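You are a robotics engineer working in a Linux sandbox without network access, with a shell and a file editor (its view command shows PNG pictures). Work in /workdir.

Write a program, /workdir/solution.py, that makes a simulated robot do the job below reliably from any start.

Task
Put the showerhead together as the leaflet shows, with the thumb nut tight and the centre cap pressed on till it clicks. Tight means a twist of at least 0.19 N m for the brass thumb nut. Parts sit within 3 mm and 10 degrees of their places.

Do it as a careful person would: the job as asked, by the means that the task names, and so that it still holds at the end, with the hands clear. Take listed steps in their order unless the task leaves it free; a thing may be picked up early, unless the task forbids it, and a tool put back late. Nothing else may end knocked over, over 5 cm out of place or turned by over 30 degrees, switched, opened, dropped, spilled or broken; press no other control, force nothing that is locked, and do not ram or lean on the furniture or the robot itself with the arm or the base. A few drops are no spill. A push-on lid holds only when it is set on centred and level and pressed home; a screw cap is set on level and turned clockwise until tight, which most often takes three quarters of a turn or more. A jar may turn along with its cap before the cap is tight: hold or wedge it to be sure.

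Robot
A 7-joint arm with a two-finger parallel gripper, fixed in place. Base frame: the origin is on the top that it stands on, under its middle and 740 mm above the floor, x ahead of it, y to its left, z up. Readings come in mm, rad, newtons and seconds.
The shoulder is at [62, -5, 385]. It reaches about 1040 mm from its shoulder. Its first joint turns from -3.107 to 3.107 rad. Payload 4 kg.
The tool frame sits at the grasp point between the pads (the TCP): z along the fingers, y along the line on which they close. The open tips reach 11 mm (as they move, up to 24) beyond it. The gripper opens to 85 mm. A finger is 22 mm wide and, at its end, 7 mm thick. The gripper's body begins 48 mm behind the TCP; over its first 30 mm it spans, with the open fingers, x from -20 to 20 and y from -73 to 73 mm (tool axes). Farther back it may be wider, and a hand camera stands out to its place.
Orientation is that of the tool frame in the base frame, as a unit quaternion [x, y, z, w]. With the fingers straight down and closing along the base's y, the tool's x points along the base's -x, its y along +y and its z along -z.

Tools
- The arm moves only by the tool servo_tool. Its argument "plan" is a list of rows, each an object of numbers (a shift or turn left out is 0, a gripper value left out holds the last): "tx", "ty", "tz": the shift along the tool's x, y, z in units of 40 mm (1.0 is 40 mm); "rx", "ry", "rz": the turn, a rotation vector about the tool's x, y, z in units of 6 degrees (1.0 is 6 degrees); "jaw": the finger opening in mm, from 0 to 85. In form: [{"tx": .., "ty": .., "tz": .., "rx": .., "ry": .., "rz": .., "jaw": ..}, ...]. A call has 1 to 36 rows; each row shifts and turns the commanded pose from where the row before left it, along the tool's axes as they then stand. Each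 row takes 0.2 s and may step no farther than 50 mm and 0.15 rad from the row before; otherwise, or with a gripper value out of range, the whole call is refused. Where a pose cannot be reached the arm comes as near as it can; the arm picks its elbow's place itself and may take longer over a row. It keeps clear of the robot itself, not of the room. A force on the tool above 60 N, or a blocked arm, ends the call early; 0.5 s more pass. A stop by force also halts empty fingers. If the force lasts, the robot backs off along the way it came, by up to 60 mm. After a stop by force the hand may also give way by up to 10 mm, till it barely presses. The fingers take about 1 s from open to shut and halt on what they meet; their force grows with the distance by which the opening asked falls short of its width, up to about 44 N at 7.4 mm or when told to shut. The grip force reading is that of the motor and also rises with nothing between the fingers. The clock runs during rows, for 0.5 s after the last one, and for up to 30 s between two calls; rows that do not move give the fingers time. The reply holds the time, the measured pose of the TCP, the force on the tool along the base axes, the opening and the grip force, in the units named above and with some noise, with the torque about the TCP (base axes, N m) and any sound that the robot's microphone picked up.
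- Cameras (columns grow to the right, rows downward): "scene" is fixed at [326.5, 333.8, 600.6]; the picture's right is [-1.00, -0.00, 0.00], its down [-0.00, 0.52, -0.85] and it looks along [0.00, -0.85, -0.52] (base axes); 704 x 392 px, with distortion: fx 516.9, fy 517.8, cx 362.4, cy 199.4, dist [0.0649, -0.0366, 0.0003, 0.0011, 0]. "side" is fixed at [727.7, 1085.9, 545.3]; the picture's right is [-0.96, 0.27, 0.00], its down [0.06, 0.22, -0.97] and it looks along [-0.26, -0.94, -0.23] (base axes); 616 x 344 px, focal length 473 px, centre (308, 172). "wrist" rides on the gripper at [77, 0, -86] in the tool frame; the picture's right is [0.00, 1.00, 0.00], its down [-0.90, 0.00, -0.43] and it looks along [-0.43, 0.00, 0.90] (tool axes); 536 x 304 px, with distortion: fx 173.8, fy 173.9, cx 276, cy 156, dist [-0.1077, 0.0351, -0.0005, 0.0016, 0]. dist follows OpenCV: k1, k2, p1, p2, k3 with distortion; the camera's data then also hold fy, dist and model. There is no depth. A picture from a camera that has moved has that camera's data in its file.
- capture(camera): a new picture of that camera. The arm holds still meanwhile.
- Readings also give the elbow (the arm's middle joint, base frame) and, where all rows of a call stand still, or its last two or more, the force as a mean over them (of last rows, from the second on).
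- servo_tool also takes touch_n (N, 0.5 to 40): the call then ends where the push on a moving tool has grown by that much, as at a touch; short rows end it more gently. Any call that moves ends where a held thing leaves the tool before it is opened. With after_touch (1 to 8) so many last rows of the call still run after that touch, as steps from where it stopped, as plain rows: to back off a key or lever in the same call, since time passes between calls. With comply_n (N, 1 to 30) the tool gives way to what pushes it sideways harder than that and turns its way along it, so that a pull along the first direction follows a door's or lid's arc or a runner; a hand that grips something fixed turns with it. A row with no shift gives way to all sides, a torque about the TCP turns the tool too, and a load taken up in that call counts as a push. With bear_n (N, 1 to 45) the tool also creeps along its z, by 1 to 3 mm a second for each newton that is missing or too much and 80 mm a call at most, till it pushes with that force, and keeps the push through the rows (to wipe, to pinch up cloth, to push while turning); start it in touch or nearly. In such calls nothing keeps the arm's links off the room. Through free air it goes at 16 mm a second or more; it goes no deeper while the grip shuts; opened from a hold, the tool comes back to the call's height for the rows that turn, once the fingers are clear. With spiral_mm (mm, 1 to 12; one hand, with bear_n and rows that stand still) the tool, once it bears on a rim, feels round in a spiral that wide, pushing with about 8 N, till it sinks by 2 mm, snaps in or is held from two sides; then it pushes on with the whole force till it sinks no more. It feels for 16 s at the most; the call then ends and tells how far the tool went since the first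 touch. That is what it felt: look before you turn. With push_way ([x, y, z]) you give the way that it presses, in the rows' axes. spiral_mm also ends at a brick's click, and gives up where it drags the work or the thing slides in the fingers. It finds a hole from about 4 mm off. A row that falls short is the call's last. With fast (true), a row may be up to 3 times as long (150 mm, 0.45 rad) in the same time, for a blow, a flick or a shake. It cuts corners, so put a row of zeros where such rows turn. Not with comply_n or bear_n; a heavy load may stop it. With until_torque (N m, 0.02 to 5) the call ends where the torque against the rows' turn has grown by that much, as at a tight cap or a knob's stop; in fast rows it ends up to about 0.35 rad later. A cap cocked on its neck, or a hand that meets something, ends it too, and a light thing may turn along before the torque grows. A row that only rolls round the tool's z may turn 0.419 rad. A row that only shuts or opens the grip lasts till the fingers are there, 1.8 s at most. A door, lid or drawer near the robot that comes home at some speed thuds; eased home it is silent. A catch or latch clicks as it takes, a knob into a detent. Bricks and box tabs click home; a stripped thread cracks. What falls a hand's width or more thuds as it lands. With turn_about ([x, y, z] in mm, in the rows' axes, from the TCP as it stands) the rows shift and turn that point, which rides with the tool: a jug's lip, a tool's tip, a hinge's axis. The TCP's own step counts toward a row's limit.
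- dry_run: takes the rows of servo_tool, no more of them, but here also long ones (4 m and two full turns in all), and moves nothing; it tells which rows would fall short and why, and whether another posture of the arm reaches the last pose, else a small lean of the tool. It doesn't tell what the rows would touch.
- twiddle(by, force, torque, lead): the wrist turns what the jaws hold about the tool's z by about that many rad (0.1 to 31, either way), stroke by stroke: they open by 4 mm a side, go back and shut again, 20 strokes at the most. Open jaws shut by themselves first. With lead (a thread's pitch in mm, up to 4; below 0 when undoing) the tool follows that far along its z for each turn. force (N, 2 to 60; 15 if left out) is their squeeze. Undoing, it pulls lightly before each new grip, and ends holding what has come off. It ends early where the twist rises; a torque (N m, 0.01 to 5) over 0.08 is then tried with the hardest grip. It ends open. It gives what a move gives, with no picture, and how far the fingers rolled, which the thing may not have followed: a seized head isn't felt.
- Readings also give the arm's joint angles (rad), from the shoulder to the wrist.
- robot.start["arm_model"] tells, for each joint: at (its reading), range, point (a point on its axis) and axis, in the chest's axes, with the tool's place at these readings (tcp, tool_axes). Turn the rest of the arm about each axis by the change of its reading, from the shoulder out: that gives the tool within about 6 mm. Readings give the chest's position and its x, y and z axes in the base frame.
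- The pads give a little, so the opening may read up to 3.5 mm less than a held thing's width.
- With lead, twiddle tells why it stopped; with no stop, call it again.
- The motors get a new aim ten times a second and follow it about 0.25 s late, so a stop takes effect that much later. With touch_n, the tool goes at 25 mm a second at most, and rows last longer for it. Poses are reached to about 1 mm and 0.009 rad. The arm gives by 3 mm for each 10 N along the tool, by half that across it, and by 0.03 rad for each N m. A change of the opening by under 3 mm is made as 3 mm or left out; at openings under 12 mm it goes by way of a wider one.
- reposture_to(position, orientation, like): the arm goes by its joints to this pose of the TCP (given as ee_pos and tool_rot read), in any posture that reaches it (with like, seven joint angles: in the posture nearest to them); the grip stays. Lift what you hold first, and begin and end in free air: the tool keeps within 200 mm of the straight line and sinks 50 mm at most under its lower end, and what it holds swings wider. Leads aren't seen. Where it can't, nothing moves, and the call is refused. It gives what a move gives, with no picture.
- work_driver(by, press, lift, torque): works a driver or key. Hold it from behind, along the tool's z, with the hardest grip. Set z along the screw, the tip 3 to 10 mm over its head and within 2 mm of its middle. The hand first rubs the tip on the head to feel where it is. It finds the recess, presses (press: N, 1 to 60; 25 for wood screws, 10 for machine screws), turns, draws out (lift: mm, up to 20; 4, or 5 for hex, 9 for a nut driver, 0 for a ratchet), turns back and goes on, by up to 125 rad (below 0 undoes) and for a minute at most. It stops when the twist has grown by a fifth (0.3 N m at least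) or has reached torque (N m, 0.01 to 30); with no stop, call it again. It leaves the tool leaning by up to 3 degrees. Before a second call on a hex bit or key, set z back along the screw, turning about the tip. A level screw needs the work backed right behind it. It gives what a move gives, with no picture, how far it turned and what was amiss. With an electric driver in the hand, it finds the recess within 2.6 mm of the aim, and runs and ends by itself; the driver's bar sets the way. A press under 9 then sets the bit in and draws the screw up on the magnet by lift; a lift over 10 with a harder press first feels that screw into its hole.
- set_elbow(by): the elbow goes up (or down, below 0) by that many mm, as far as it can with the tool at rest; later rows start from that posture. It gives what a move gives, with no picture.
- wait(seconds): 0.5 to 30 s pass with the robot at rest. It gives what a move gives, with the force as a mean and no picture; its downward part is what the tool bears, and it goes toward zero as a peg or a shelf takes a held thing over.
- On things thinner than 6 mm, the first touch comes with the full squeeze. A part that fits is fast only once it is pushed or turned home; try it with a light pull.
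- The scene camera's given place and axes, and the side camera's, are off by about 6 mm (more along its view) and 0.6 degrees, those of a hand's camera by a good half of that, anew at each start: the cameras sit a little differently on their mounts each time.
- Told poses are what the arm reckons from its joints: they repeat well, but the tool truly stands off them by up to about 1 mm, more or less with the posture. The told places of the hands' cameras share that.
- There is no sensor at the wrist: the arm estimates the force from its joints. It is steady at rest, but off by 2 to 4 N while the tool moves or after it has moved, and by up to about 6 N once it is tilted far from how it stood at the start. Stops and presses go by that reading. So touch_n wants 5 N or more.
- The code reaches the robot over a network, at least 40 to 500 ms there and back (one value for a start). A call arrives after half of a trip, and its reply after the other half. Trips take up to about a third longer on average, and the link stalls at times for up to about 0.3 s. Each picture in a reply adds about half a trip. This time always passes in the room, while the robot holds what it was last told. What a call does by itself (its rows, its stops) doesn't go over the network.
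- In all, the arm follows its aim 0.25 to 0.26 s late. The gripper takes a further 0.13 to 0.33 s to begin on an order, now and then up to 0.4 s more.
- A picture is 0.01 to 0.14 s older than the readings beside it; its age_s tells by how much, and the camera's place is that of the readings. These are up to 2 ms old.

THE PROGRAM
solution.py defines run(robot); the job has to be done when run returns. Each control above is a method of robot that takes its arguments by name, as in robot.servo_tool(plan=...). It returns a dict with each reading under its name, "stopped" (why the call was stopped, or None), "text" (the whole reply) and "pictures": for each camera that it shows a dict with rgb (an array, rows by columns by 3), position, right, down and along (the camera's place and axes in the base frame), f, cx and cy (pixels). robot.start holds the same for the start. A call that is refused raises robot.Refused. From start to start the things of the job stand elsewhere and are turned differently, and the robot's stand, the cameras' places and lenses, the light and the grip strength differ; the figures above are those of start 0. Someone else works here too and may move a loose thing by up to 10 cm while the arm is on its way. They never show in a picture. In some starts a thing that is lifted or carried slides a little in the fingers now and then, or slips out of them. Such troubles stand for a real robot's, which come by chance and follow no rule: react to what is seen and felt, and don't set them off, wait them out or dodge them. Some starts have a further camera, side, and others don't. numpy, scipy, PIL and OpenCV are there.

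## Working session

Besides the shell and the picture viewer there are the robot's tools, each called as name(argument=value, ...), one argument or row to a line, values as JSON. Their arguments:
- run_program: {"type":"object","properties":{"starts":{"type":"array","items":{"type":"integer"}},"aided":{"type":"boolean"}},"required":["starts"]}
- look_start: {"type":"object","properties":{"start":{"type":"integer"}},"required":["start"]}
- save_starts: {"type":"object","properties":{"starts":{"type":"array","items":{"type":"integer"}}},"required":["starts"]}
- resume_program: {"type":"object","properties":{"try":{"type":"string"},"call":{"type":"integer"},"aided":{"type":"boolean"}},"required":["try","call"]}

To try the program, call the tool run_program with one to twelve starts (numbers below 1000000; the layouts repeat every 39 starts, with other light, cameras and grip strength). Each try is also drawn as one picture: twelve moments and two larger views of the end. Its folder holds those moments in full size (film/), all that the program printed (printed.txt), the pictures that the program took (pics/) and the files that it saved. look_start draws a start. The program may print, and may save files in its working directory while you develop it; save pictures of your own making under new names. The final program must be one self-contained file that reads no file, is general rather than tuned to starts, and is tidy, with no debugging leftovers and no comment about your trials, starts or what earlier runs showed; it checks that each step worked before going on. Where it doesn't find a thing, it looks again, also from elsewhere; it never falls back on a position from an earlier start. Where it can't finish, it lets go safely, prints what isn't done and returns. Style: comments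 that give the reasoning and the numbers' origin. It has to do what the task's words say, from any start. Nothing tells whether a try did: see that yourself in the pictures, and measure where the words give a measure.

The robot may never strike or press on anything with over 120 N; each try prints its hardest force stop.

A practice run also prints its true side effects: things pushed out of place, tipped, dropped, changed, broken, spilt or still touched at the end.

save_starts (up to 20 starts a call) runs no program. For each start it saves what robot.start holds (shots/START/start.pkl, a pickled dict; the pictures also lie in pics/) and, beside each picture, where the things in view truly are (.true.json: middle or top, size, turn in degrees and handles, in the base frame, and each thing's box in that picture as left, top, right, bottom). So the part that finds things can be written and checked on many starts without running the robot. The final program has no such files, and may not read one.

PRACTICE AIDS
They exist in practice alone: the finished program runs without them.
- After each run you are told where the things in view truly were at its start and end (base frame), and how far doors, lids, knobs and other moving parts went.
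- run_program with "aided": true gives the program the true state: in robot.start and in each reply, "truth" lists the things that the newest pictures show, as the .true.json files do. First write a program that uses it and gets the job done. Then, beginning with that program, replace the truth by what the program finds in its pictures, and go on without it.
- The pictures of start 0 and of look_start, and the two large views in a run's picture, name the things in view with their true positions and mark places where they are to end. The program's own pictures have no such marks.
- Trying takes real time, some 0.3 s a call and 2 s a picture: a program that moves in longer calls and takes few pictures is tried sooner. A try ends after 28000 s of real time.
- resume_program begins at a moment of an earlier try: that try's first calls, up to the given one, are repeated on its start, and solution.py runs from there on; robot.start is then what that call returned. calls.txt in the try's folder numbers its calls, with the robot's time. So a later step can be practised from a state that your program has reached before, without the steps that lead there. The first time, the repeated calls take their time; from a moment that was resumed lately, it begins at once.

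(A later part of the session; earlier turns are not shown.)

run_program(
  starts=[272,273,274,275,276,277,278,279,280,281,282,283],
)

```text
start 272: the program ran to its end; ended at 608 s after 349 calls; force stops 0; side effects: none; picture: runs/101_start272/film.png
truly, at the start (base frame, mm): green flow limiter middle [210.0, -352.0, 10.0], turned -70.0 degrees; black seal middle [211.0, -696.0, 20.0], turned 123.0 degrees; orange rotor middle [408.0, -369.0, 5.0], turned -42.0 degrees; white spray chamber middle [139.0, -380.0, 11.0], turned 66.0 degrees; blue nozzle mat middle [254.0, -761.0, 25.0], turned 143.0 degrees; chrome face plate middle [296.0, -827.0, 22.0], turned 108.0 degrees; brass thumb nut middle [70.0, -319.0, 5.0], turned 154.0 degrees; white centre cap middle [-55.0, -484.0, 7.0], turned -160.0 degrees
truly, at the end (base frame, mm): green flow limiter middle [197.0, -498.0, 41.0], turned 145.0 degrees; black seal middle [213.0, -495.0, 39.0], turned -123.0 degrees; orange rotor middle [213.0, -495.0, 55.0], turned -72.0 degrees; white spray chamber middle [213.0, -495.0, 53.0], turned 19.0 degrees; blue nozzle mat middle [212.0, -495.0, 68.0], turned -171.0 degrees; chrome face plate middle [212.0, -495.0, 70.0], turned 96.0 degrees; brass thumb nut middle [212.0, -495.0, 77.0], turned 135.0 degrees; white centre cap middle [212.0, -495.0, 90.0], turned -165.0 degrees; oak peg board middle [254.0, -761.0, 13.0], turned 123.0 degrees; leaflet middle [-64.0, -709.0, 133.0], turned 135.0 degrees
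The showerhead is put together.

start 273: the program ran to its end; ended at 726 s after 350 calls; force stops 0; side effects: none; picture: runs/101_start273/film.png
truly, at the start (base frame, mm): green flow limiter middle [392.0, -426.0, 10.0], turned 19.0 degrees; black seal middle [331.0, -507.0, 20.0], turned 113.0 degrees; orange rotor middle [294.0, -393.0, 5.0], turned -46.0 degrees; white spray chamber middle [74.0, -309.0, 11.0], turned 171.0 degrees; blue nozzle mat middle [362.0, -579.0, 25.0], turned 133.0 degrees; chrome face plate middle [392.0, -651.0, 22.0], turned 98.0 degrees; brass thumb nut middle [200.0, -216.0, 5.0], turned -126.0 degrees; white centre cap middle [202.0, -302.0, 7.0], turned -97.0 degrees; leaflet middle [-8.0, -686.0, 133.0], turned 119.0 degrees; oak peg board middle [362.0, -579.0, 13.0], turned 113.0 degrees
truly, at the end (base frame, mm): green flow limiter middle [197.0, -427.0, 41.0], turned -96.0 degrees; black seal middle [212.0, -424.0, 39.0], turned 148.0 degrees; orange rotor middle [212.0, -424.0, 55.0], turned -100.0 degrees; white spray chamber middle [212.0, -425.0, 53.0], turned -145.0 degrees; blue nozzle mat middle [212.0, -424.0, 68.0], turned 99.0 degrees; chrome face plate middle [212.0, -425.0, 70.0], turned 98.0 degrees; brass thumb nut middle [212.0, -424.0, 77.0], turned -174.0 degrees; white centre cap middle [212.0, -424.0, 90.0], turned -121.0 degrees; oak peg board middle [362.0, -579.0, 13.0], turned 113.0 degrees; leaflet middle [-8.0, -686.0, 133.0], turned 119.0 degrees
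The showerhead is put together.

start 274: the program ran to its end; ended at 588 s after 328 calls; force stops 0; side effects: none; picture: runs/101_start274/film.png
truly, at the start (base frame, mm): green flow limiter middle [414.0, -684.0, 10.0], turned -140.0 degrees; black seal middle [422.0, -532.0, 20.0], turned 137.0 degrees; orange rotor middle [502.0, -389.0, 5.0], turned -79.0 degrees; white spray chamber middle [32.0, -421.0, 11.0], turned 83.0 degrees; blue nozzle mat middle [479.0, -584.0, 25.0], turned 157.0 degrees; chrome face plate middle [537.0, -637.0, 22.0], turned 122.0 degrees; brass thumb nut middle [350.0, -285.0, 5.0], turned 107.0 degrees; white centre cap middle [174.0, -365.0, 7.0], turned -16.0 degrees; leaflet middle [170.0, -740.0, 133.0], turned 119.0 degrees; kitchen roll middle [-325.0, -325.0, 115.0], turned 135.0 degrees
truly, at the end (base frame, mm): green flow limiter middle [338.0, -427.0, 41.0], turned -65.0 degrees; black seal middle [354.0, -424.0, 39.0], turned 152.0 degrees; orange rotor middle [354.0, -424.0, 55.0], turned -94.0 degrees; white spray chamber middle [354.0, -424.0, 53.0], turned 122.0 degrees; blue nozzle mat middle [354.0, -424.0, 68.0], turned -176.0 degrees; chrome face plate middle [354.0, -424.0, 70.0], turned 95.0 degrees; brass thumb nut middle [354.0, -424.0, 77.0], turned 76.0 degrees; white centre cap middle [354.0, -424.0, 90.0], turned 50.0 degrees; oak peg board middle [479.0, -585.0, 13.0], turned 137.0 degrees; leaflet middle [170.0, -740.0, 133.0], turned 119.0 degrees
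The showerhead is put together.

start 275: the program ran to its end; ended at 623 s after 355 calls; force stops 0; side effects: none; picture: runs/101_start275/film.png
truly, at the start (base frame, mm): green flow limiter middle [108.0, -489.0, 10.0], turned 130.0 degrees; black seal middle [160.0, -719.0, 20.0], turned 166.0 degrees; orange rotor middle [227.0, -358.0, 5.0], turned 105.0 degrees; white spray chamber middle [42.0, -462.0, 11.0], turned 86.0 degrees; blue nozzle mat middle [236.0, -738.0, 25.0], turned -174.0 degrees; chrome face plate middle [312.0, -757.0, 22.0], turned 151.0 degrees; brass thumb nut middle [202.0, -489.0, 5.0], turned 108.0 degrees; white centre cap middle [-51.0, -381.0, 7.0], turned -12.0 degrees
truly, at the end (base frame, mm): green flow limiter middle [197.0, -569.0, 41.0], turned 123.0 degrees; black seal middle [212.0, -566.0, 39.0], turned -125.0 degrees; orange rotor middle [213.0, -566.0, 55.0], turned 86.0 degrees; white spray chamber middle [212.0, -566.0, 53.0], turned -129.0 degrees; blue nozzle mat middle [212.0, -566.0, 68.0], turned -173.0 degrees; chrome face plate middle [212.0, -566.0, 70.0], turned -173.0 degrees; brass thumb nut middle [212.0, -566.0, 77.0], turned 24.0 degrees; white centre cap middle [212.0, -566.0, 90.0], turned 18.0 degrees; oak peg board middle [236.0, -738.0, 13.0], turned 166.0 degrees; leaflet middle [29.0, -886.0, 133.0], turned 125.0 degrees
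The showerhead is put together.

start 276: the program ran to its end; ended at 660 s after 351 calls; force stops 0; side effects: none; picture: runs/101_start276/film.png
truly, at the start (base frame, mm): green flow limiter middle [406.0, -453.0, 10.0], turned 119.0 degrees; black seal middle [308.0, -583.0, 20.0], turned 146.0 degrees; orange rotor middle [518.0, -592.0, 5.0], turned -90.0 degrees; white spray chamber middle [75.0, -258.0, 11.0], turned 36.0 degrees; blue nozzle mat middle [373.0, -627.0, 25.0], turned 166.0 degrees; chrome face plate middle [437.0, -671.0, 22.0], turned 131.0 degrees; brass thumb nut middle [175.0, -370.0, 5.0], turned 173.0 degrees; white centre cap middle [393.0, -341.0, 7.0], turned 0.0 degrees; leaflet middle [29.0, -655.0, 133.0], turned 156.0 degrees; oak peg board middle [373.0, -627.0, 13.0], turned 146.0 degrees
truly, at the end (base frame, mm): green flow limiter middle [303.0, -462.0, 41.0], turned -35.0 degrees; black seal middle [319.0, -460.0, 39.0], turned 161.0 degrees; orange rotor middle [319.0, -460.0, 55.0], turned -71.0 degrees; white spray chamber middle [319.0, -460.0, 53.0], turned 60.0 degrees; blue nozzle mat middle [318.0, -459.0, 68.0], turned -175.0 degrees; chrome face plate middle [318.0, -460.0, 70.0], turned 97.0 degrees; brass thumb nut middle [318.0, -459.0, 77.0], turned -157.0 degrees; white centre cap middle [318.0, -459.0, 90.0], turned -15.0 degrees; oak peg board middle [373.0, -627.0, 13.0], turned 146.0 degrees; leaflet middle [29.0, -655.0, 133.0], turned 156.0 degrees
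The showerhead is put together.

start 277: the program ran to its end; ended at 612 s after 348 calls; force stops 0; side effects: none; picture: runs/101_start277/film.png
truly, at the start (base frame, mm): green flow limiter middle [293.0, -359.0, 10.0], turned -73.0 degrees; black seal middle [358.0, -602.0, 20.0], turned 120.0 degrees; orange rotor middle [489.0, -548.0, 5.0], turned 133.0 degrees; white spray chamber middle [388.0, -352.0, 11.0], turned 114.0 degrees; blue nozzle mat middle [397.0, -669.0, 25.0], turned 140.0 degrees; chrome face plate middle [436.0, -737.0, 22.0], turned 105.0 degrees; brass thumb nut middle [208.0, -365.0, 5.0], turned 54.0 degrees; white centre cap middle [114.0, -313.0, 7.0], turned 27.0 degrees; oak peg board middle [397.0, -669.0, 13.0], turned 120.0 degrees
truly, at the end (base frame, mm): green flow limiter middle [303.0, -463.0, 41.0], turned 88.0 degrees; black seal middle [318.0, -460.0, 39.0], turned 152.0 degrees; orange rotor middle [319.0, -460.0, 55.0], turned 123.0 degrees; white spray chamber middle [318.0, -460.0, 53.0], turned 104.0 degrees; blue nozzle mat middle [318.0, -459.0, 68.0], turned -175.0 degrees; chrome face plate middle [319.0, -460.0, 70.0], turned 96.0 degrees; brass thumb nut middle [318.0, -459.0, 77.0], turned -15.0 degrees; white centre cap middle [318.0, -459.0, 90.0], turned 47.0 degrees; oak peg board middle [397.0, -669.0, 13.0], turned 120.0 degrees; leaflet middle [35.0, -691.0, 133.0], turned 131.0 degrees
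The showerhead is put together.

start 278: the program ran to its end; ended at 593 s after 329 calls; force stops 0; side effects: none; picture: runs/101_start278/film.png
truly, at the start (base frame, mm): green flow limiter middle [535.0, -560.0, 10.0], turned -165.0 degrees; black seal middle [411.0, -623.0, 20.0], turned 133.0 degrees; orange rotor middle [167.0, -621.0, 5.0], turned -103.0 degrees; white spray chamber middle [362.0, -283.0, 11.0], turned 63.0 degrees; blue nozzle mat middle [464.0, -680.0, 25.0], turned 153.0 degrees; chrome face plate middle [517.0, -737.0, 22.0], turned 118.0 degrees; brass thumb nut middle [240.0, -351.0, 5.0], turned 77.0 degrees; white centre cap middle [418.0, -415.0, 7.0], turned 20.0 degrees
truly, at the end (base frame, mm): green flow limiter middle [303.0, -462.0, 41.0], turned -103.0 degrees; black seal middle [319.0, -459.0, 39.0], turned -122.0 degrees; orange rotor middle [318.0, -459.0, 55.0], turned -178.0 degrees; white spray chamber middle [319.0, -459.0, 53.0], turned 48.0 degrees; blue nozzle mat middle [318.0, -459.0, 68.0], turned -174.0 degrees; chrome face plate middle [318.0, -459.0, 70.0], turned 94.0 degrees; brass thumb nut middle [318.0, -459.0, 77.0], turned 13.0 degrees; white centre cap middle [318.0, -459.0, 90.0], turned -16.0 degrees; oak peg board middle [464.0, -679.0, 13.0], turned 133.0 degrees; leaflet middle [11.0, -684.0, 133.0], turned 139.0 degrees
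The showerhead is put together.

start 279: the program ran to its end; ended at 714 s after 354 calls; force stops 0; side effects: none; picture: runs/101_start279/film.png
truly, at the start (base frame, mm): green flow limiter middle [283.0, -318.0, 10.0], turned 60.0 degrees; black seal middle [244.0, -513.0, 20.0], turned 136.0 degrees; orange rotor middle [373.0, -267.0, 5.0], turned 54.0 degrees; white spray chamber middle [46.0, -278.0, 11.0], turned 59.0 degrees; blue nozzle mat middle [300.0, -567.0, 25.0], turned 156.0 degrees; chrome face plate middle [356.0, -621.0, 22.0], turned 121.0 degrees; brass thumb nut middle [169.0, -296.0, 5.0], turned -146.0 degrees; white centre cap middle [339.0, -355.0, 7.0], turned -87.0 degrees; oak peg board middle [300.0, -567.0, 13.0], turned 136.0 degrees; leaflet middle [28.0, -674.0, 133.0], turned 119.0 degrees
truly, at the end (base frame, mm): green flow limiter middle [232.0, -392.0, 41.0], turned -155.0 degrees; black seal middle [248.0, -390.0, 39.0], turned 152.0 degrees; orange rotor middle [247.0, -389.0, 55.0], turned 29.0 degrees; white spray chamber middle [247.0, -389.0, 53.0], turned 94.0 degrees; blue nozzle mat middle [247.0, -389.0, 68.0], turned -176.0 degrees; chrome face plate middle [248.0, -389.0, 70.0], turned 97.0 degrees; brass thumb nut middle [247.0, -389.0, 77.0], turned 145.0 degrees; white centre cap middle [247.0, -389.0, 90.0], turned -113.0 degrees; oak peg board middle [300.0, -567.0, 13.0], turned 136.0 degrees; leaflet middle [28.0, -674.0, 133.0], turned 119.0 degrees
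The showerhead is put together.

start 280: the program ran to its end; ended at 580 s after 320 calls; force stops 0; side effects: none; picture: runs/101_start280/film.png
truly, at the start (base frame, mm): green flow limiter middle [219.0, -329.0, 10.0], turned -128.0 degrees; black seal middle [391.0, -639.0, 20.0], turned 113.0 degrees; orange rotor middle [123.0, -633.0, 5.0], turned 67.0 degrees; white spray chamber middle [56.0, -395.0, 11.0], turned -12.0 degrees; blue nozzle mat middle [421.0, -711.0, 25.0], turned 133.0 degrees; chrome face plate middle [452.0, -783.0, 22.0], turned 98.0 degrees; brass thumb nut middle [176.0, -422.0, 5.0], turned 98.0 degrees; white centre cap middle [106.0, -318.0, 7.0], turned -31.0 degrees
truly, at the end (base frame, mm): green flow limiter middle [233.0, -533.0, 41.0], turned 125.0 degrees; black seal middle [247.0, -531.0, 39.0], turned 148.0 degrees; orange rotor middle [248.0, -531.0, 55.0], turned 57.0 degrees; white spray chamber middle [248.0, -531.0, 53.0], turned 8.0 degrees; blue nozzle mat middle [248.0, -530.0, 68.0], turned 94.0 degrees; chrome face plate middle [248.0, -530.0, 70.0], turned 95.0 degrees; brass thumb nut middle [248.0, -530.0, 77.0], turned 37.0 degrees; white centre cap middle [248.0, -530.0, 90.0], turned -25.0 degrees; oak peg board middle [421.0, -710.0, 13.0], turned 113.0 degrees; leaflet middle [-48.0, -741.0, 133.0], turned 148.0 degrees
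The showerhead is put together.

start 281: the program ran to its end; ended at 627 s after 329 calls; force stops 0; side effects: none; picture: runs/101_start281/film.png
truly, at the start (base frame, mm): green flow limiter middle [344.0, -662.0, 10.0], turned -36.0 degrees; black seal middle [402.0, -555.0, 20.0], turned 143.0 degrees; orange rotor middle [562.0, -543.0, 5.0], turned 6.0 degrees; white spray chamber middle [332.0, -306.0, 11.0], turned 96.0 degrees; blue nozzle mat middle [464.0, -602.0, 25.0], turned 163.0 degrees; chrome face plate middle [526.0, -649.0, 22.0], turned 128.0 degrees; brass thumb nut middle [132.0, -384.0, 5.0], turned 64.0 degrees; white centre cap middle [87.0, -361.0, 7.0], turned -70.0 degrees; kitchen roll middle [-325.0, -325.0, 115.0], turned 135.0 degrees; leaflet middle [204.0, -725.0, 133.0], turned 137.0 degrees
truly, at the end (base frame, mm): green flow limiter middle [338.0, -427.0, 41.0], turned 15.0 degrees; black seal middle [353.0, -424.0, 39.0], turned 158.0 degrees; orange rotor middle [354.0, -424.0, 55.0], turned -5.0 degrees; white spray chamber middle [354.0, -425.0, 53.0], turned 98.0 degrees; blue nozzle mat middle [354.0, -424.0, 68.0], turned -173.0 degrees; chrome face plate middle [354.0, -424.0, 70.0], turned 97.0 degrees; brass thumb nut middle [354.0, -424.0, 77.0], turned -8.0 degrees; white centre cap middle [354.0, -424.0, 90.0], turned -41.0 degrees; oak peg board middle [464.0, -602.0, 13.0], turned 143.0 degrees; leaflet middle [204.0, -725.0, 133.0], turned 137.0 degrees
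The showerhead is put together.

start 282: the program ran to its end; ended at 619 s after 431 calls; force stops 8, the hardest at 91 N; side effects: none; picture: runs/101_start282/film.png
truly, at the start (base frame, mm): green flow limiter middle [204.0, -230.0, 10.0], turned -110.0 degrees; black seal middle [370.0, -511.0, 20.0], turned 157.0 degrees; orange rotor middle [191.0, -482.0, 5.0], turned 76.0 degrees; white spray chamber middle [107.0, -176.0, 11.0], turned 10.0 degrees; blue nozzle mat middle [441.0, -542.0, 25.0], turned 177.0 degrees; chrome face plate middle [513.0, -573.0, 22.0], turned 142.0 degrees; brass thumb nut middle [90.0, -305.0, 5.0], turned 159.0 degrees; white centre cap middle [308.0, -248.0, 7.0], turned -152.0 degrees
truly, at the end (base frame, mm): green flow limiter middle [268.0, -356.0, 41.0], turned 115.0 degrees; black seal middle [282.0, -353.0, 39.0], turned -123.0 degrees; orange rotor middle [283.0, -353.0, 55.0], turned 73.0 degrees; white spray chamber middle [22.0, -168.0, 11.0], turned 3.0 degrees; blue nozzle mat middle [441.0, -542.0, 25.0], turned 177.0 degrees; chrome face plate middle [513.0, -573.0, 22.0], turned 142.0 degrees; brass thumb nut middle [90.0, -305.0, 5.0], turned 159.0 degrees; white centre cap middle [308.0, -248.0, 7.0], turned -152.0 degrees; leaflet middle [40.0, -752.0, 133.0], turned 135.0 degrees; oak peg board middle [441.0, -542.0, 13.0], turned 157.0 degrees
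Stopped: the spray chamber was not found. Not fitted: spray chamber, nozzle mat, face plate, thumb nut, centre cap.

start 283: the program ran to its end; ended at 587 s after 318 calls; force stops 0; side effects: none; picture: runs/101_start283/film.png
truly, at the start (base frame, mm): green flow limiter middle [440.0, -476.0, 10.0], turned -144.0 degrees; black seal middle [404.0, -550.0, 20.0], turned 126.0 degrees; orange rotor middle [375.0, -364.0, 5.0], turned -80.0 degrees; white spray chamber middle [25.0, -399.0, 11.0], turned -123.0 degrees; blue nozzle mat middle [450.0, -613.0, 25.0], turned 146.0 degrees; chrome face plate middle [495.0, -676.0, 22.0], turned 111.0 degrees; brass thumb nut middle [167.0, -351.0, 5.0], turned 75.0 degrees; white centre cap middle [232.0, -367.0, 7.0], turned -33.0 degrees
truly, at the end (base frame, mm): green flow limiter middle [303.0, -462.0, 41.0], turned 102.0 degrees; black seal middle [319.0, -459.0, 39.0], turned -129.0 degrees; orange rotor middle [319.0, -460.0, 55.0], turned -85.0 degrees; white spray chamber middle [318.0, -460.0, 53.0], turned -89.0 degrees; blue nozzle mat middle [318.0, -459.0, 68.0], turned 97.0 degrees; chrome face plate middle [319.0, -460.0, 70.0], turned 98.0 degrees; brass thumb nut middle [318.0, -459.0, 77.0], turned 17.0 degrees; white centre cap middle [318.0, -459.0, 90.0], turned -73.0 degrees; oak peg board middle [450.0, -613.0, 13.0], turned 126.0 degrees; leaflet middle [144.0, -755.0, 133.0], turned 153.0 degrees
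The showerhead is put together.
```

```bash
cd /workdir; md5sum solution.py; grep capture runs/101_start282/calls.txt | cut -d' ' -f1 | tr '\n' ' '; echo; cat runs/101_start282/printed.txt; sed -n 95,175p runs/101_start282/calls.txt | awk '{printf "%s:%s:%s  ",$1,$2,substr($4,1,4)}'; echo; for s in $(seq 272 283); do echo -n "$s: cap $(grep -c capture runs/101_start$s/calls.txt) ; "; done
```

```text
7f3356e04448d1746be9b764c1ee970e  solution.py
2 4 6 8 10 12 14 17 19 21 24 41 43 45 48 69 71 73 76 93 95 97 100 104 106 109 111 112 113 115 119 127 130 132 134 135 136 139 141 143 145 147 149 159 161 166 168 170 172 175 177 179 181 183 184 185 188 190 192 194 197 199 201 203 206 208 210 212 214 218 221 223 225 227 229 231 233 234 235 238 240 242 244 247 249 251 253 255 258 260 262 264 267 271 273 279 283 285 288 290 292 294 295 296 299 303 305 308 310 312 314 315 316 319 321 323 325 328 330 332 334 337 339 342 344 347 349 351 353 355 357 359 360 361 364 366 368 370 372 375 377 380 382 384 386 389 391 393 395 397 399 401 403 404 405 408 412 414 419 424 426 428 429 430 
Stopped: the spray chamber was not found. Not fitted: spray chamber, nozzle mat, face plate, thumb nut, centre cap.
95:163.0:capt  96:165.6:serv  97:165.7:capt  98:167.1:serv  99:168.3:serv  100:168.4:capt  101:169.9:serv  102:171.8:serv  103:173.8:serv  104:173.9:capt  105:176.9:serv  106:177.0:capt  107:181.0:serv  108:185.2:serv  109:185.3:capt  110:188.2:serv  111:188.3:capt  112:188.6:capt  113:188.9:capt  114:192.8:serv  115:192.9:capt  116:195.2:serv  117:198.5:repo  118:201.7:serv  119:201.8:capt  120:204.6:serv  121:205.9:serv  122:207.3:serv  123:208.8:serv  124:211.4:serv  125:212.4:serv  126:213.2:serv  127:213.4:capt  128:215.3:serv  129:217.8:serv  130:217.9:capt  131:220.1:serv  132:220.2:capt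  133:221.4:serv  134:221.6:capt  135:221.9:capt  136:222.1:capt  137:224.7:serv  138:226.4:serv  139:226.6:capt  140:229.2:serv  141:229.3:capt  142:230.7:serv  143:230.8:capt  144:232.5:serv  145:232.6:capt  146:234.0:serv  147:234.1:capt  148:235.3:serv  149:235.4:capt  150:237.5:serv  151:240.6:serv  152:242.3:serv  153:244.1:serv  154:245.9:serv  155:247.9:serv  156:250.2:serv  157:251.2:serv  158:252.0:serv  159:252.2:capt  160:254.6:serv  161:254.7:capt  162:256.7:serv  163:261.1:serv  164:262.1:serv  165:262.9:serv  166:263.1:capt  167:265.8:serv  168:266.0:capt  169:267.4:serv  170:267.5:capt  171:269.0:serv  172:269.1:capt  173:271.1:serv  174:274.1:serv  175:274.2:capt  
272: cap 39 ; 273: cap 39 ; 274: cap 39 ; 275: cap 44 ; 276: cap 48 ; 277: cap 46 ; 278: cap 45 ; 279: cap 39 ; 280: cap 39 ; 281: cap 42 ; 282: cap 164 ; 283: cap 39 ; 
```

View /workdir/runs/101_start282/film.png

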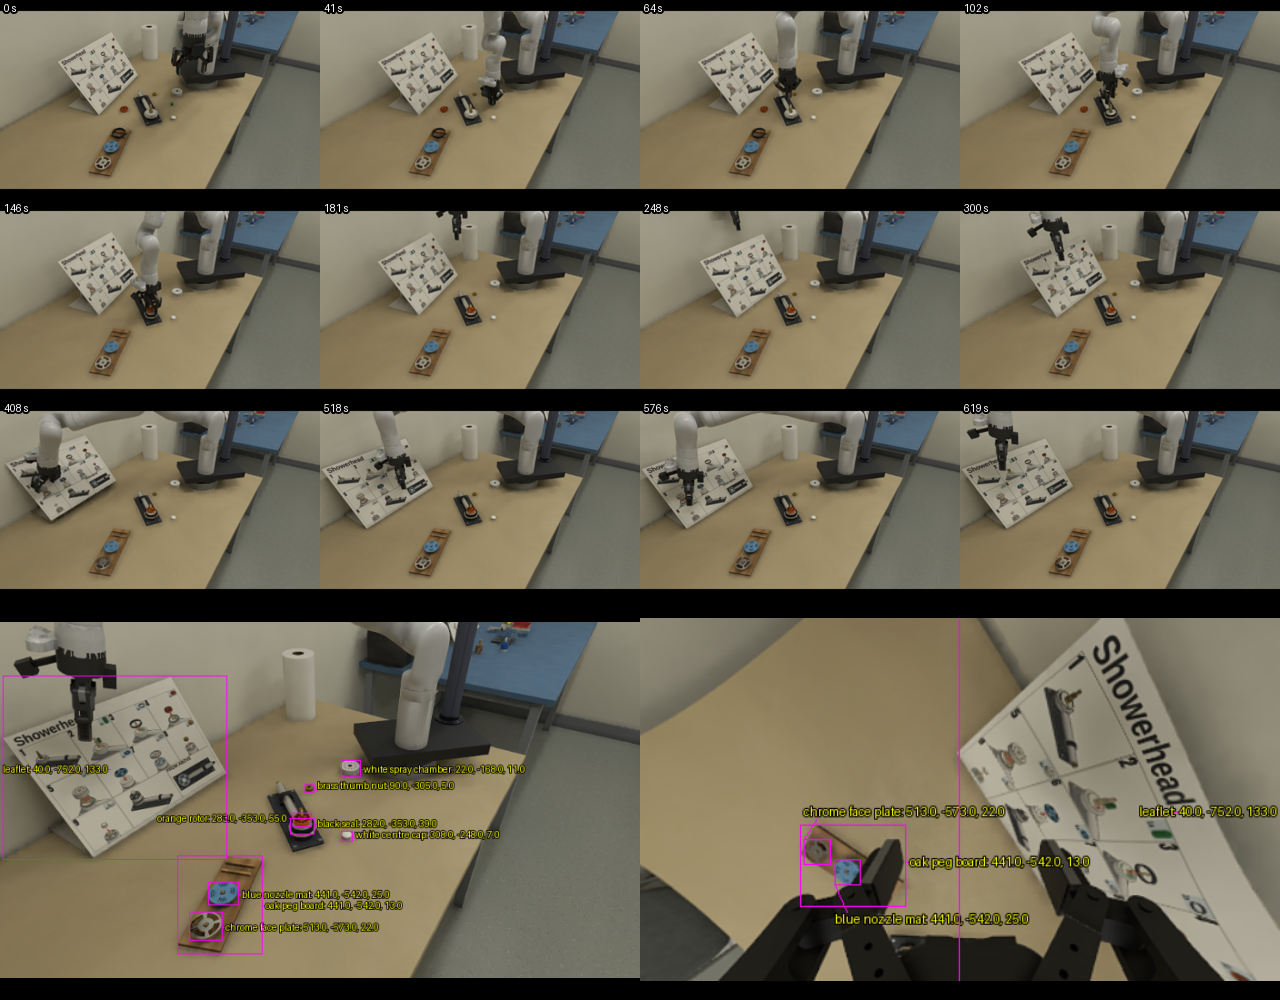

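```bash
cd /workdir; python3 - <<'E'
import glob,cv2,numpy as np,os
run='runs/101_start282'
calls=[int(l.split()[0]) for l in open(run+'/calls.txt') if 'capture' in l]
fs=[f for f in sorted(glob.glob(run+'/pics/*.png')) if not os.path.basename(f).startswith('000')]
d=dict(zip(calls,fs)); ims=[]
for c in (95,97,100,104,106,109,111,112,115,119,127,130):
    im=cv2.resize(cv2.imread(d[c]),(450,255)); cv2.putText(im,f'{c}',(4,16),0,0.6,(0,255,255),2); ims.append(im)
cv2.imwrite('/tmp/v.png',np.vstack([np.hstack(ims[i:i+3]) for i in range(0,12,3)]))
E
cat src/p2_find.py; cat dev/trace.py
```

```text
# Sizes in mm, measured in close pictures and by touch.
#   rest: height of the part's foot where it is laid out;  depth: how far above that foot the finger tips end
#   seat: height of its foot in the finished showerhead;  feel: opening at which the tips come down on its top
#   (on the mat they must keep clear of the nozzles, 16 mm from the middle, or they wedge there and lift it)
#   near: so far above its seat it counts as down (the tips may land first);  slack: from so far it may be let go
#   jaw: the opening asked for to grip it; the seal gives way from outside, but holds on to fingers spread inside it
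Part = namedtuple("Part", "name colour radius height rest depth seat feel near slack jaw", defaults=[0.0])
LIMITER = Part("flow limiter", "green", 6.3, 19.0, 0.0, 7.0, 31.0, 0.0, 4.5, 5.5)
SEAL = Part("seal", "black", 29.0, 8.0, 16.0, 2.0, 35.0, 47.0, 6.2, 7.0, 38.0)
ROTOR = Part("rotor", "orange", 21.3, 10.0, 0.0, 1.5, 50.3, 24.0, 1.8, 12.0)
CHAMBER = Part("spray chamber", "white", 28.8, 21.0, 0.0, 4.0, 43.0, 30.0, 1.8, 12.0)
MAT = Part("nozzle mat", "blue", 28.7, 4.0, 20.0, -1.5, 64.0, 13.0, 3.5, 12.0)
PLATE = Part("face plate", "chrome", 28.9, 4.0, 20.0, -1.0, 68.0, 13.0, 2.5, 12.0)
NUT = Part("thumb nut", "brass", 12.2, 10.0, 0.0, 1.5, 72.0, 13.0, 1.8, 6.0)
CAP = Part("centre cap", "white", 11.8, 13.0, 0.0, 1.5, 83.2, 0.0, 2.5, 2.5)
PARTS = (LIMITER, SEAL, ROTOR, CHAMBER, MAT, PLATE, NUT, CAP)
BRIGHT = (LIMITER, ROTOR, MAT)

ARM_AXIS = np.array([60.0, 0.0, 0.0])


def log_colour(rgb):
    """Redness, blueness and lightness as logarithms: a colour cast or a dimmer lamp only adds a constant."""
    logs = np.log(rgb + 4)
    return np.stack([logs[..., 0] - logs[..., 1], logs[..., 2] - logs[..., 1], np.log(rgb.mean(-1) + 4)], -1)


def table_tint(view):
    """Redness and blueness of the table: the warmest of the colours that cover much of the picture."""
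    colour = log_colour(cv2.blur(view.rgb, (5, 5)))[view.free > 0]
    colour = colour[colour[:, 2] > 3.8]
    counts, reds, blues = np.histogram2d(colour[:, 0], colour[:, 1], 60, [(-0.15, 0.45), (-0.65, -0.05)])
    counts = cv2.GaussianBlur(counts, (0, 0), 1.5)
    i, j = np.nonzero((counts == cv2.dilate(counts, np.ones((5, 5)))) & (counts > 0.12 * counts.max()))
    best = np.argmax(reds[i] - blues[j])
    return np.array([reds[i[best]], blues[j[best]]]) + 0.005


def ramp(value, low, high):
    return np.clip((value - low) / (high - low), 0, 1).astype(np.float32)


def colour_classes(view):
    """For each material, how much each pixel looks like it (0 to 1), judged against the table's colour."""
    colour = log_colour(cv2.GaussianBlur(view.rgb, (0, 0), 0.6))
    red, blue = colour[..., 0] - view.tint[0], colour[..., 1] - view.tint[1]
    table = ramp(np.hypot(red, blue), 0.13, 0.07) * view.free
    # The table's own lightness nearby, so that shadows and dark corners of the lens drop out.
    weight = cv2.blur(table, (61, 61)) + 1e-3
    mean = (colour[..., 2] * table).sum() / max(table.sum(), 1.0)
    light = colour[..., 2] - (cv2.blur(colour[..., 2] * table, (61, 61)) + 1e-3 * mean) / weight
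    groove = cv2.morphologyEx(colour[..., 2], cv2.MORPH_BLACKHAT, np.ones((15, 15)))
    neutral = ramp(blue - red, 0.12, 0.22) * ramp(blue - red, 0.7, 0.55)
    classes = {
        "table": table * ramp(light, -0.7, -0.45),
        "green": ramp(red, -0.25, -0.5) * ramp(blue, 0.15, 0.0),
        "orange": ramp(red, 0.14, 0.26),
        "brass": ramp(blue, -0.22, -0.36) * ramp(red, 0.38, 0.28) * ramp(red, -0.15, 0.0),
        "blue": ramp(blue - red, 0.5, 0.7) * ramp(light, -1.0, -0.7),
        "white": neutral * ramp(light, -0.1, 0.1),
        "chrome": ramp(blue - red, -0.4, 0.4) * ramp(blue - red, 0.75, 0.6),
        "dazzling": ramp(view.rgb[..., 0], 225, 245) * ramp(view.rgb[..., 1], 195, 210),
        "black": ramp(light, -0.4, -0.7) * ramp(groove, 0.15, 0.35),
        "slate": ramp(blue - red, 0.1, 0.25) * ramp(light, -0.5, -0.8),
        "oak": ramp(red, 0.05, 0.11) * ramp(red, 0.38, 0.28) * ramp(blue, -0.4, -0.28) * ramp(light, -1.5, -1.2),
    }
    classes["ground"] = np.minimum(classes["table"] + classes["oak"], 1)
    return {name: image * view.free for name, image in classes.items()}


class Plan:
    """A picture laid out on a level plane, as a map with square cells."""

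    def __init__(self, view, middle, half, z, cell):
        steps = np.arange(-half, half + 0.01, cell)
        x, y = np.meshgrid(middle[0] + steps, middle[1] + steps)
        self.points = np.stack([x, y, np.full_like(x, z)], -1)
        self.pixels = view.project(self.points)
        self.view, self.cell = view, cell
        self.seen = view.sample(view.free, self.pixels)

    def of(self, name):
        return self.view.sample(self.view.classes[name], self.pixels)

    def mean(self, image, kernel):
        """Mean over the seen cells under a kernel; it fades where under half of them are seen."""
        kernel = (kernel / kernel.sum()).astype(np.float32)
        total = cv2.filter2D(image, -1, kernel, borderType=cv2.BORDER_CONSTANT)
        return total / np.maximum(cv2.filter2D(self.seen, -1, kernel, borderType=cv2.BORDER_CONSTANT), 0.55)

    def offsets(self, half):
        steps = np.arange(-int(half / self.cell) - 1, int(half / self.cell) + 2) * self.cell
        return np.meshgrid(steps, steps)

    def ring(self, image, inner, outer):
        distance = np.hypot(*self.offsets(outer))
        return self.mean(image, (distance >= inner) & (distance <= outer))

    def closed_ring(self, image, inner, outer, gaps=0):
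        """The mean over a ring's weakest sixth, not counting so many gaps."""
        x, y = self.offsets(outer)
        ring, sixth = (np.hypot(x, y) >= inner) & (np.hypot(x, y) <= outer), np.arctan2(y, x) // rad(60) % 6
        return np.sort([self.mean(image, ring & (sixth == k)) for k in range(6)], axis=0)[gaps]

    def peaks(self, score, least, apart, most=6):
        score, found = score.copy(), []
        while len(found) < most and score.max() >= least:
            index = np.unravel_index(np.argmax(score), score.shape)
            found.append((float(score[index]), self.points[index].copy(), index))
            score[np.linalg.norm(self.points - self.points[index], axis=-1) < apart] = 0
        return found


def likeness(plan, part, dropped):
    """How much each place looks like the part: its colour inside, table or rack around it.

    The surround is what tells a part from its picture on the leaflet, the nut from the post and the cap from the
    chamber. A dropped part may also lie on the cradle, and one of a bright colour anywhere."""
    own, ground, r = plan.of(part.colour), plan.of("ground"), part.radius
    beside = plan.ring(own, r + 4, r + 10)
    if part is SEAL:
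        # The black ring is lost here and there against the rack and its shadows, more so when it has fallen across it.
        inside = plan.closed_ring(own, r - 4, r, gaps=1 + dropped) * ramp(plan.ring(own, 0, r - 10), 0.7, 0.4)
        inside *= (1 - beside) * (1.0 if dropped else ramp(plan.ring(ground, 0, r - 10), 0.3, 0.6))
    elif part is PLATE:
        # Chrome is dark or dazzling by turns, but its rim and hub are always greyer than the wood beside them.
        hub = plan.ring(own, 7, 14)
        inside = ramp(plan.closed_ring(own, r - 4, r) - beside, -0.12, 0.1) * ramp(hub - beside, 0.1, 0.3)
        inside *= ramp(hub - plan.ring(own, 17, 23), 0.0, 0.12) * ramp(hub, 0.5, 0.65)
    else:
        inside = plan.ring(own, 0.3 * r, 0.9 * r) * (1 - beside)
    if part is CHAMBER:
        # What is as large and as bright, but on the rack, is the plate.
        inside *= ramp(plan.ring(plan.of("oak"), 0, r + 10), 0.16, 0.08)
    if part is NUT:
        # Where it mirrors a lamp, the nut loses its colour. Its dark bore then tells it from the cap.
        dazzle = plan.of("dazzling")
        lit = plan.ring(np.maximum(dazzle, own), 6, 10) * ramp(plan.ring(dazzle, 0, 2.5), 0.5, 0.2)
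        inside = np.maximum(inside, lit * ramp(plan.ring(np.maximum(dazzle, own), r + 2, r + 8), 0.5, 0.2))
    if part is MAT and dropped:
        # Nothing else is so blue, and on its edge the mat covers only an eighth of its circle.
        inside = np.cbrt(ramp(inside, 0.04, 1.0))
    around = ramp(plan.ring(np.minimum(ground + dropped * plan.of("slate"), 1), r + 5, r + 14), 0.25, 0.7)
    if dropped and part in BRIGHT:
        around = 0.5 + around / 2
    return inside * around


def spot_part(view, part, middle, half, dropped):
    """Places (score, point) that look like the part, best first. A dropped one lies on the table or across the rack."""
    plans = [Plan(view, middle, half, rest + 0.7 * part.height, 1.5 if half < 300 else 2.5)
             for rest in ({0.0, 0.7 * part.rest} if dropped else {part.rest})]
    scores = np.max([likeness(plan, part, dropped) for plan in plans], axis=0)
    return [(score, point) for score, point, _ in plans[0].peaks(scores, 0.25, 2 * part.radius)]


def spot_body(view, middle, half):
    """Places (score, head's axis, handle's heading) of the body: a slate cradle, a bright head, a brass post."""
    plan = Plan(view, middle, half, 12.0, 5.0)
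    slate, table = plan.of("slate"), plan.of("table")
    x, y = plan.offsets(230)
    # Head and post are judged at their own heights, since a slanting view shifts them far from the cradle.
    disc, post = Plan(view, middle, half, 38.0, 5.0), Plan(view, middle, half, 60.0, 5.0)
    head = ramp(disc.ring(disc.of("slate") + disc.of("table"), 12, 30), 0.5, 0.15)
    head *= 0.4 + 0.6 * ramp(post.ring(post.of("brass"), 0, 25), 0.0, 0.04)
    best, best_yaw = np.zeros_like(slate), np.zeros_like(slate)
    for yaw in np.radians(np.arange(0, 360, 5)):
        along, across = x * math.cos(yaw) + y * math.sin(yaw), np.abs(y * math.cos(yaw) - x * math.sin(yaw))
        flanks = (along > 45) & (along < 185) & (across > 12) & (across < 38)
        outside = np.maximum(np.abs(along - 73) - 117, across - 39)
        score = plan.mean(slate, flanks) * plan.mean(table, (outside > 8) & (outside < 30)) * head
        best_yaw[score > best] = yaw
        best = np.maximum(best, score)
    return [(score, point, float(best_yaw[index])) for score, point, index in plan.peaks(best, 0.15, 100)]


# ---------------- development tracing
import pickle, traceback, functools
np.set_printoptions(precision=2, suppress=True, linewidth=220)
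LOG = open('log.txt', 'w')
DEPTH = [0]
SHOTS = []
CTX = {'part': None, 'stack': [], 'job': None}
def log(*a):
    print(' ' * DEPTH[0] + ' '.join(str(x) for x in a), file=LOG); LOG.flush()
def brief(x):
    if isinstance(x, Part): return x.name
    if isinstance(x, View): return 'view'
    if isinstance(x, Pose): return f'P({x.point},{math.degrees(wrap(x.yaw)):.0f},{math.degrees(x.lean):.0f})'
    if isinstance(x, Fit): return f'Fit({x.values},{x.share:.2f},{x.error:.2f})'
    if isinstance(x, (list, tuple)): return '[' + ','.join(brief(y) for y in x[:6]) + ']'
    if isinstance(x, (float, np.floating)): return f'{x:.2f}'
    if callable(x): return 'fn'
    return str(x)
def traced(f, name, args=True):
    @functools.wraps(f)
    def g(*a, **k):
        shown = [x for x in a if not isinstance(x, (Job, Arm))]
        if name == 'fit': CTX['part'] = a[1]
        if isinstance(a[0], Job): CTX['job'] = a[0]
        if args: log('>', name, *map(brief, shown), k or '')
        DEPTH[0] += 1; CTX['stack'].append(name)
        try:
            r = f(*a, **k)
        except Exception as e:
            DEPTH[0] -= 1; CTX['stack'].pop(); log('! ', name, repr(e)); raise
        DEPTH[0] -= 1; CTX['stack'].pop()
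        if r is not None: log('<', name, brief(r))
        return r
    return g
for n, f in list(vars(Job).items()):
    if callable(f) and n not in ('__init__', 'guesses', 'on_body', 'approach', 'seat_of', 'look_at', 'holding', 'survey', 'look_down', 'travel'):
        setattr(Job, n, traced(f, n, n not in ('spot', 'choose_grip', 'placing_yaw')))
for n in ('fit_part', 'quarter_heading'):
    globals()[n] = traced(globals()[n], n, False)
class Spy:
    def __init__(s, r): s.r = r; s.start = r.start; s.Refused = r.Refused; s.n = 0; s.last = r.start
    def __getattr__(s, name):
        def call(**k):
            l = getattr(s.r, name)(**k); s.n += 1
            if name == 'capture':
                job, part = CTX['job'], CTX['part']
                t = [x for x in l.get('truth') or [] if part and part.name in x['name']]
                pic = l['pictures'][k['camera']]
                SHOTS.append(dict(call=s.n, camera=k['camera'], part=part and part.name, stack=list(CTX['stack']), truth=l.get('truth'),
                    pic={a: b for a, b in pic.items()}, point=job.arm.point, axes=job.arm.axes, opening=job.arm.opening, mount=job.arm.mount,
                    origin=job.origin, yaw=job.yaw, hold=job.hold and (job.hold.foot, job.hold.foot, job.hold.lean)))
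                msg = ''
                if t:
                    t = t[0]; foot = np.array([*t['centre'][:2], t['foot_top_z'][0]])
                    msg = f"truth {foot} yaw {t['yaw']} tilt {t['tilt']}" + (f' inhand {(foot - job.arm.point) @ job.arm.axes - job.hold.foot} skew {job.arm.skew}' if job.hold else '')
                log(f'#{s.n} shot{len(SHOTS) - 1}', k['camera'], msg)
            elif 'ee_pos' in l:
                s.last = l; job = CTX['job']
                extra = [x for x in l['text'].split('\n') if x.split(':')[0] not in ('time', 'ee_pos', 'tool_rot', 'wrist_force', 'wrist_torque', 'gripper_width', 'gripper_force', 'joint angles', 'elbow', "joints allow a turn about the tool's z of", 'chest position', 'chest axes', 'mean force')]
                o = {a: b for a, b in k.items() if a not in ('plan', 'push_way', 'position', 'orientation', 'like')}; extra = [x.replace('; the commanded pose is now the measured one', '; c=m').replace('the force on the tool changed by as much as was asked', 'touch') for x in extra]
                log(f"#{s.n} t{l['time']:.0f} {name[:5]}{len(k.get('plan', []))}", np.array(l['ee_pos']) + (CTX['job'].arm.skew if CTX['job'] else 0), 'F', np.array(l['wrist_force']), 'Tz', l['wrist_torque'][2], 'w', l['gripper_width'], 'g', l['gripper_force'], f"J3 {l['joint angles'][2]:.2f} J7 {l['joint angles'][6]:.2f} e{l['elbow'][2]:.0f}", o or '', extra or '', f'foot {(np.array(l["ee_pos"]) + job.arm.skew + job.arm.axes @ job.hold.foot)[2]:.1f}' if job and job.hold and 'touch_n' in k else '')
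            return l
        return call
_run = run
def run(robot):
    try:
        spy = Spy(robot); _run(spy)
        if CTX['job'].origin is not None:
            job = CTX['job']; job.look_at(job.origin + 60 * UP, LOW, (-20, 3)); log('END', job.origin, job.yaw, job.arm.mount, job.arm.camera, job.arm.skew)
    except Exception:
        log(traceback.format_exc()); raise
    finally:
        pickle.dump(SHOTS, open('shots.pkl', 'wb'))
```

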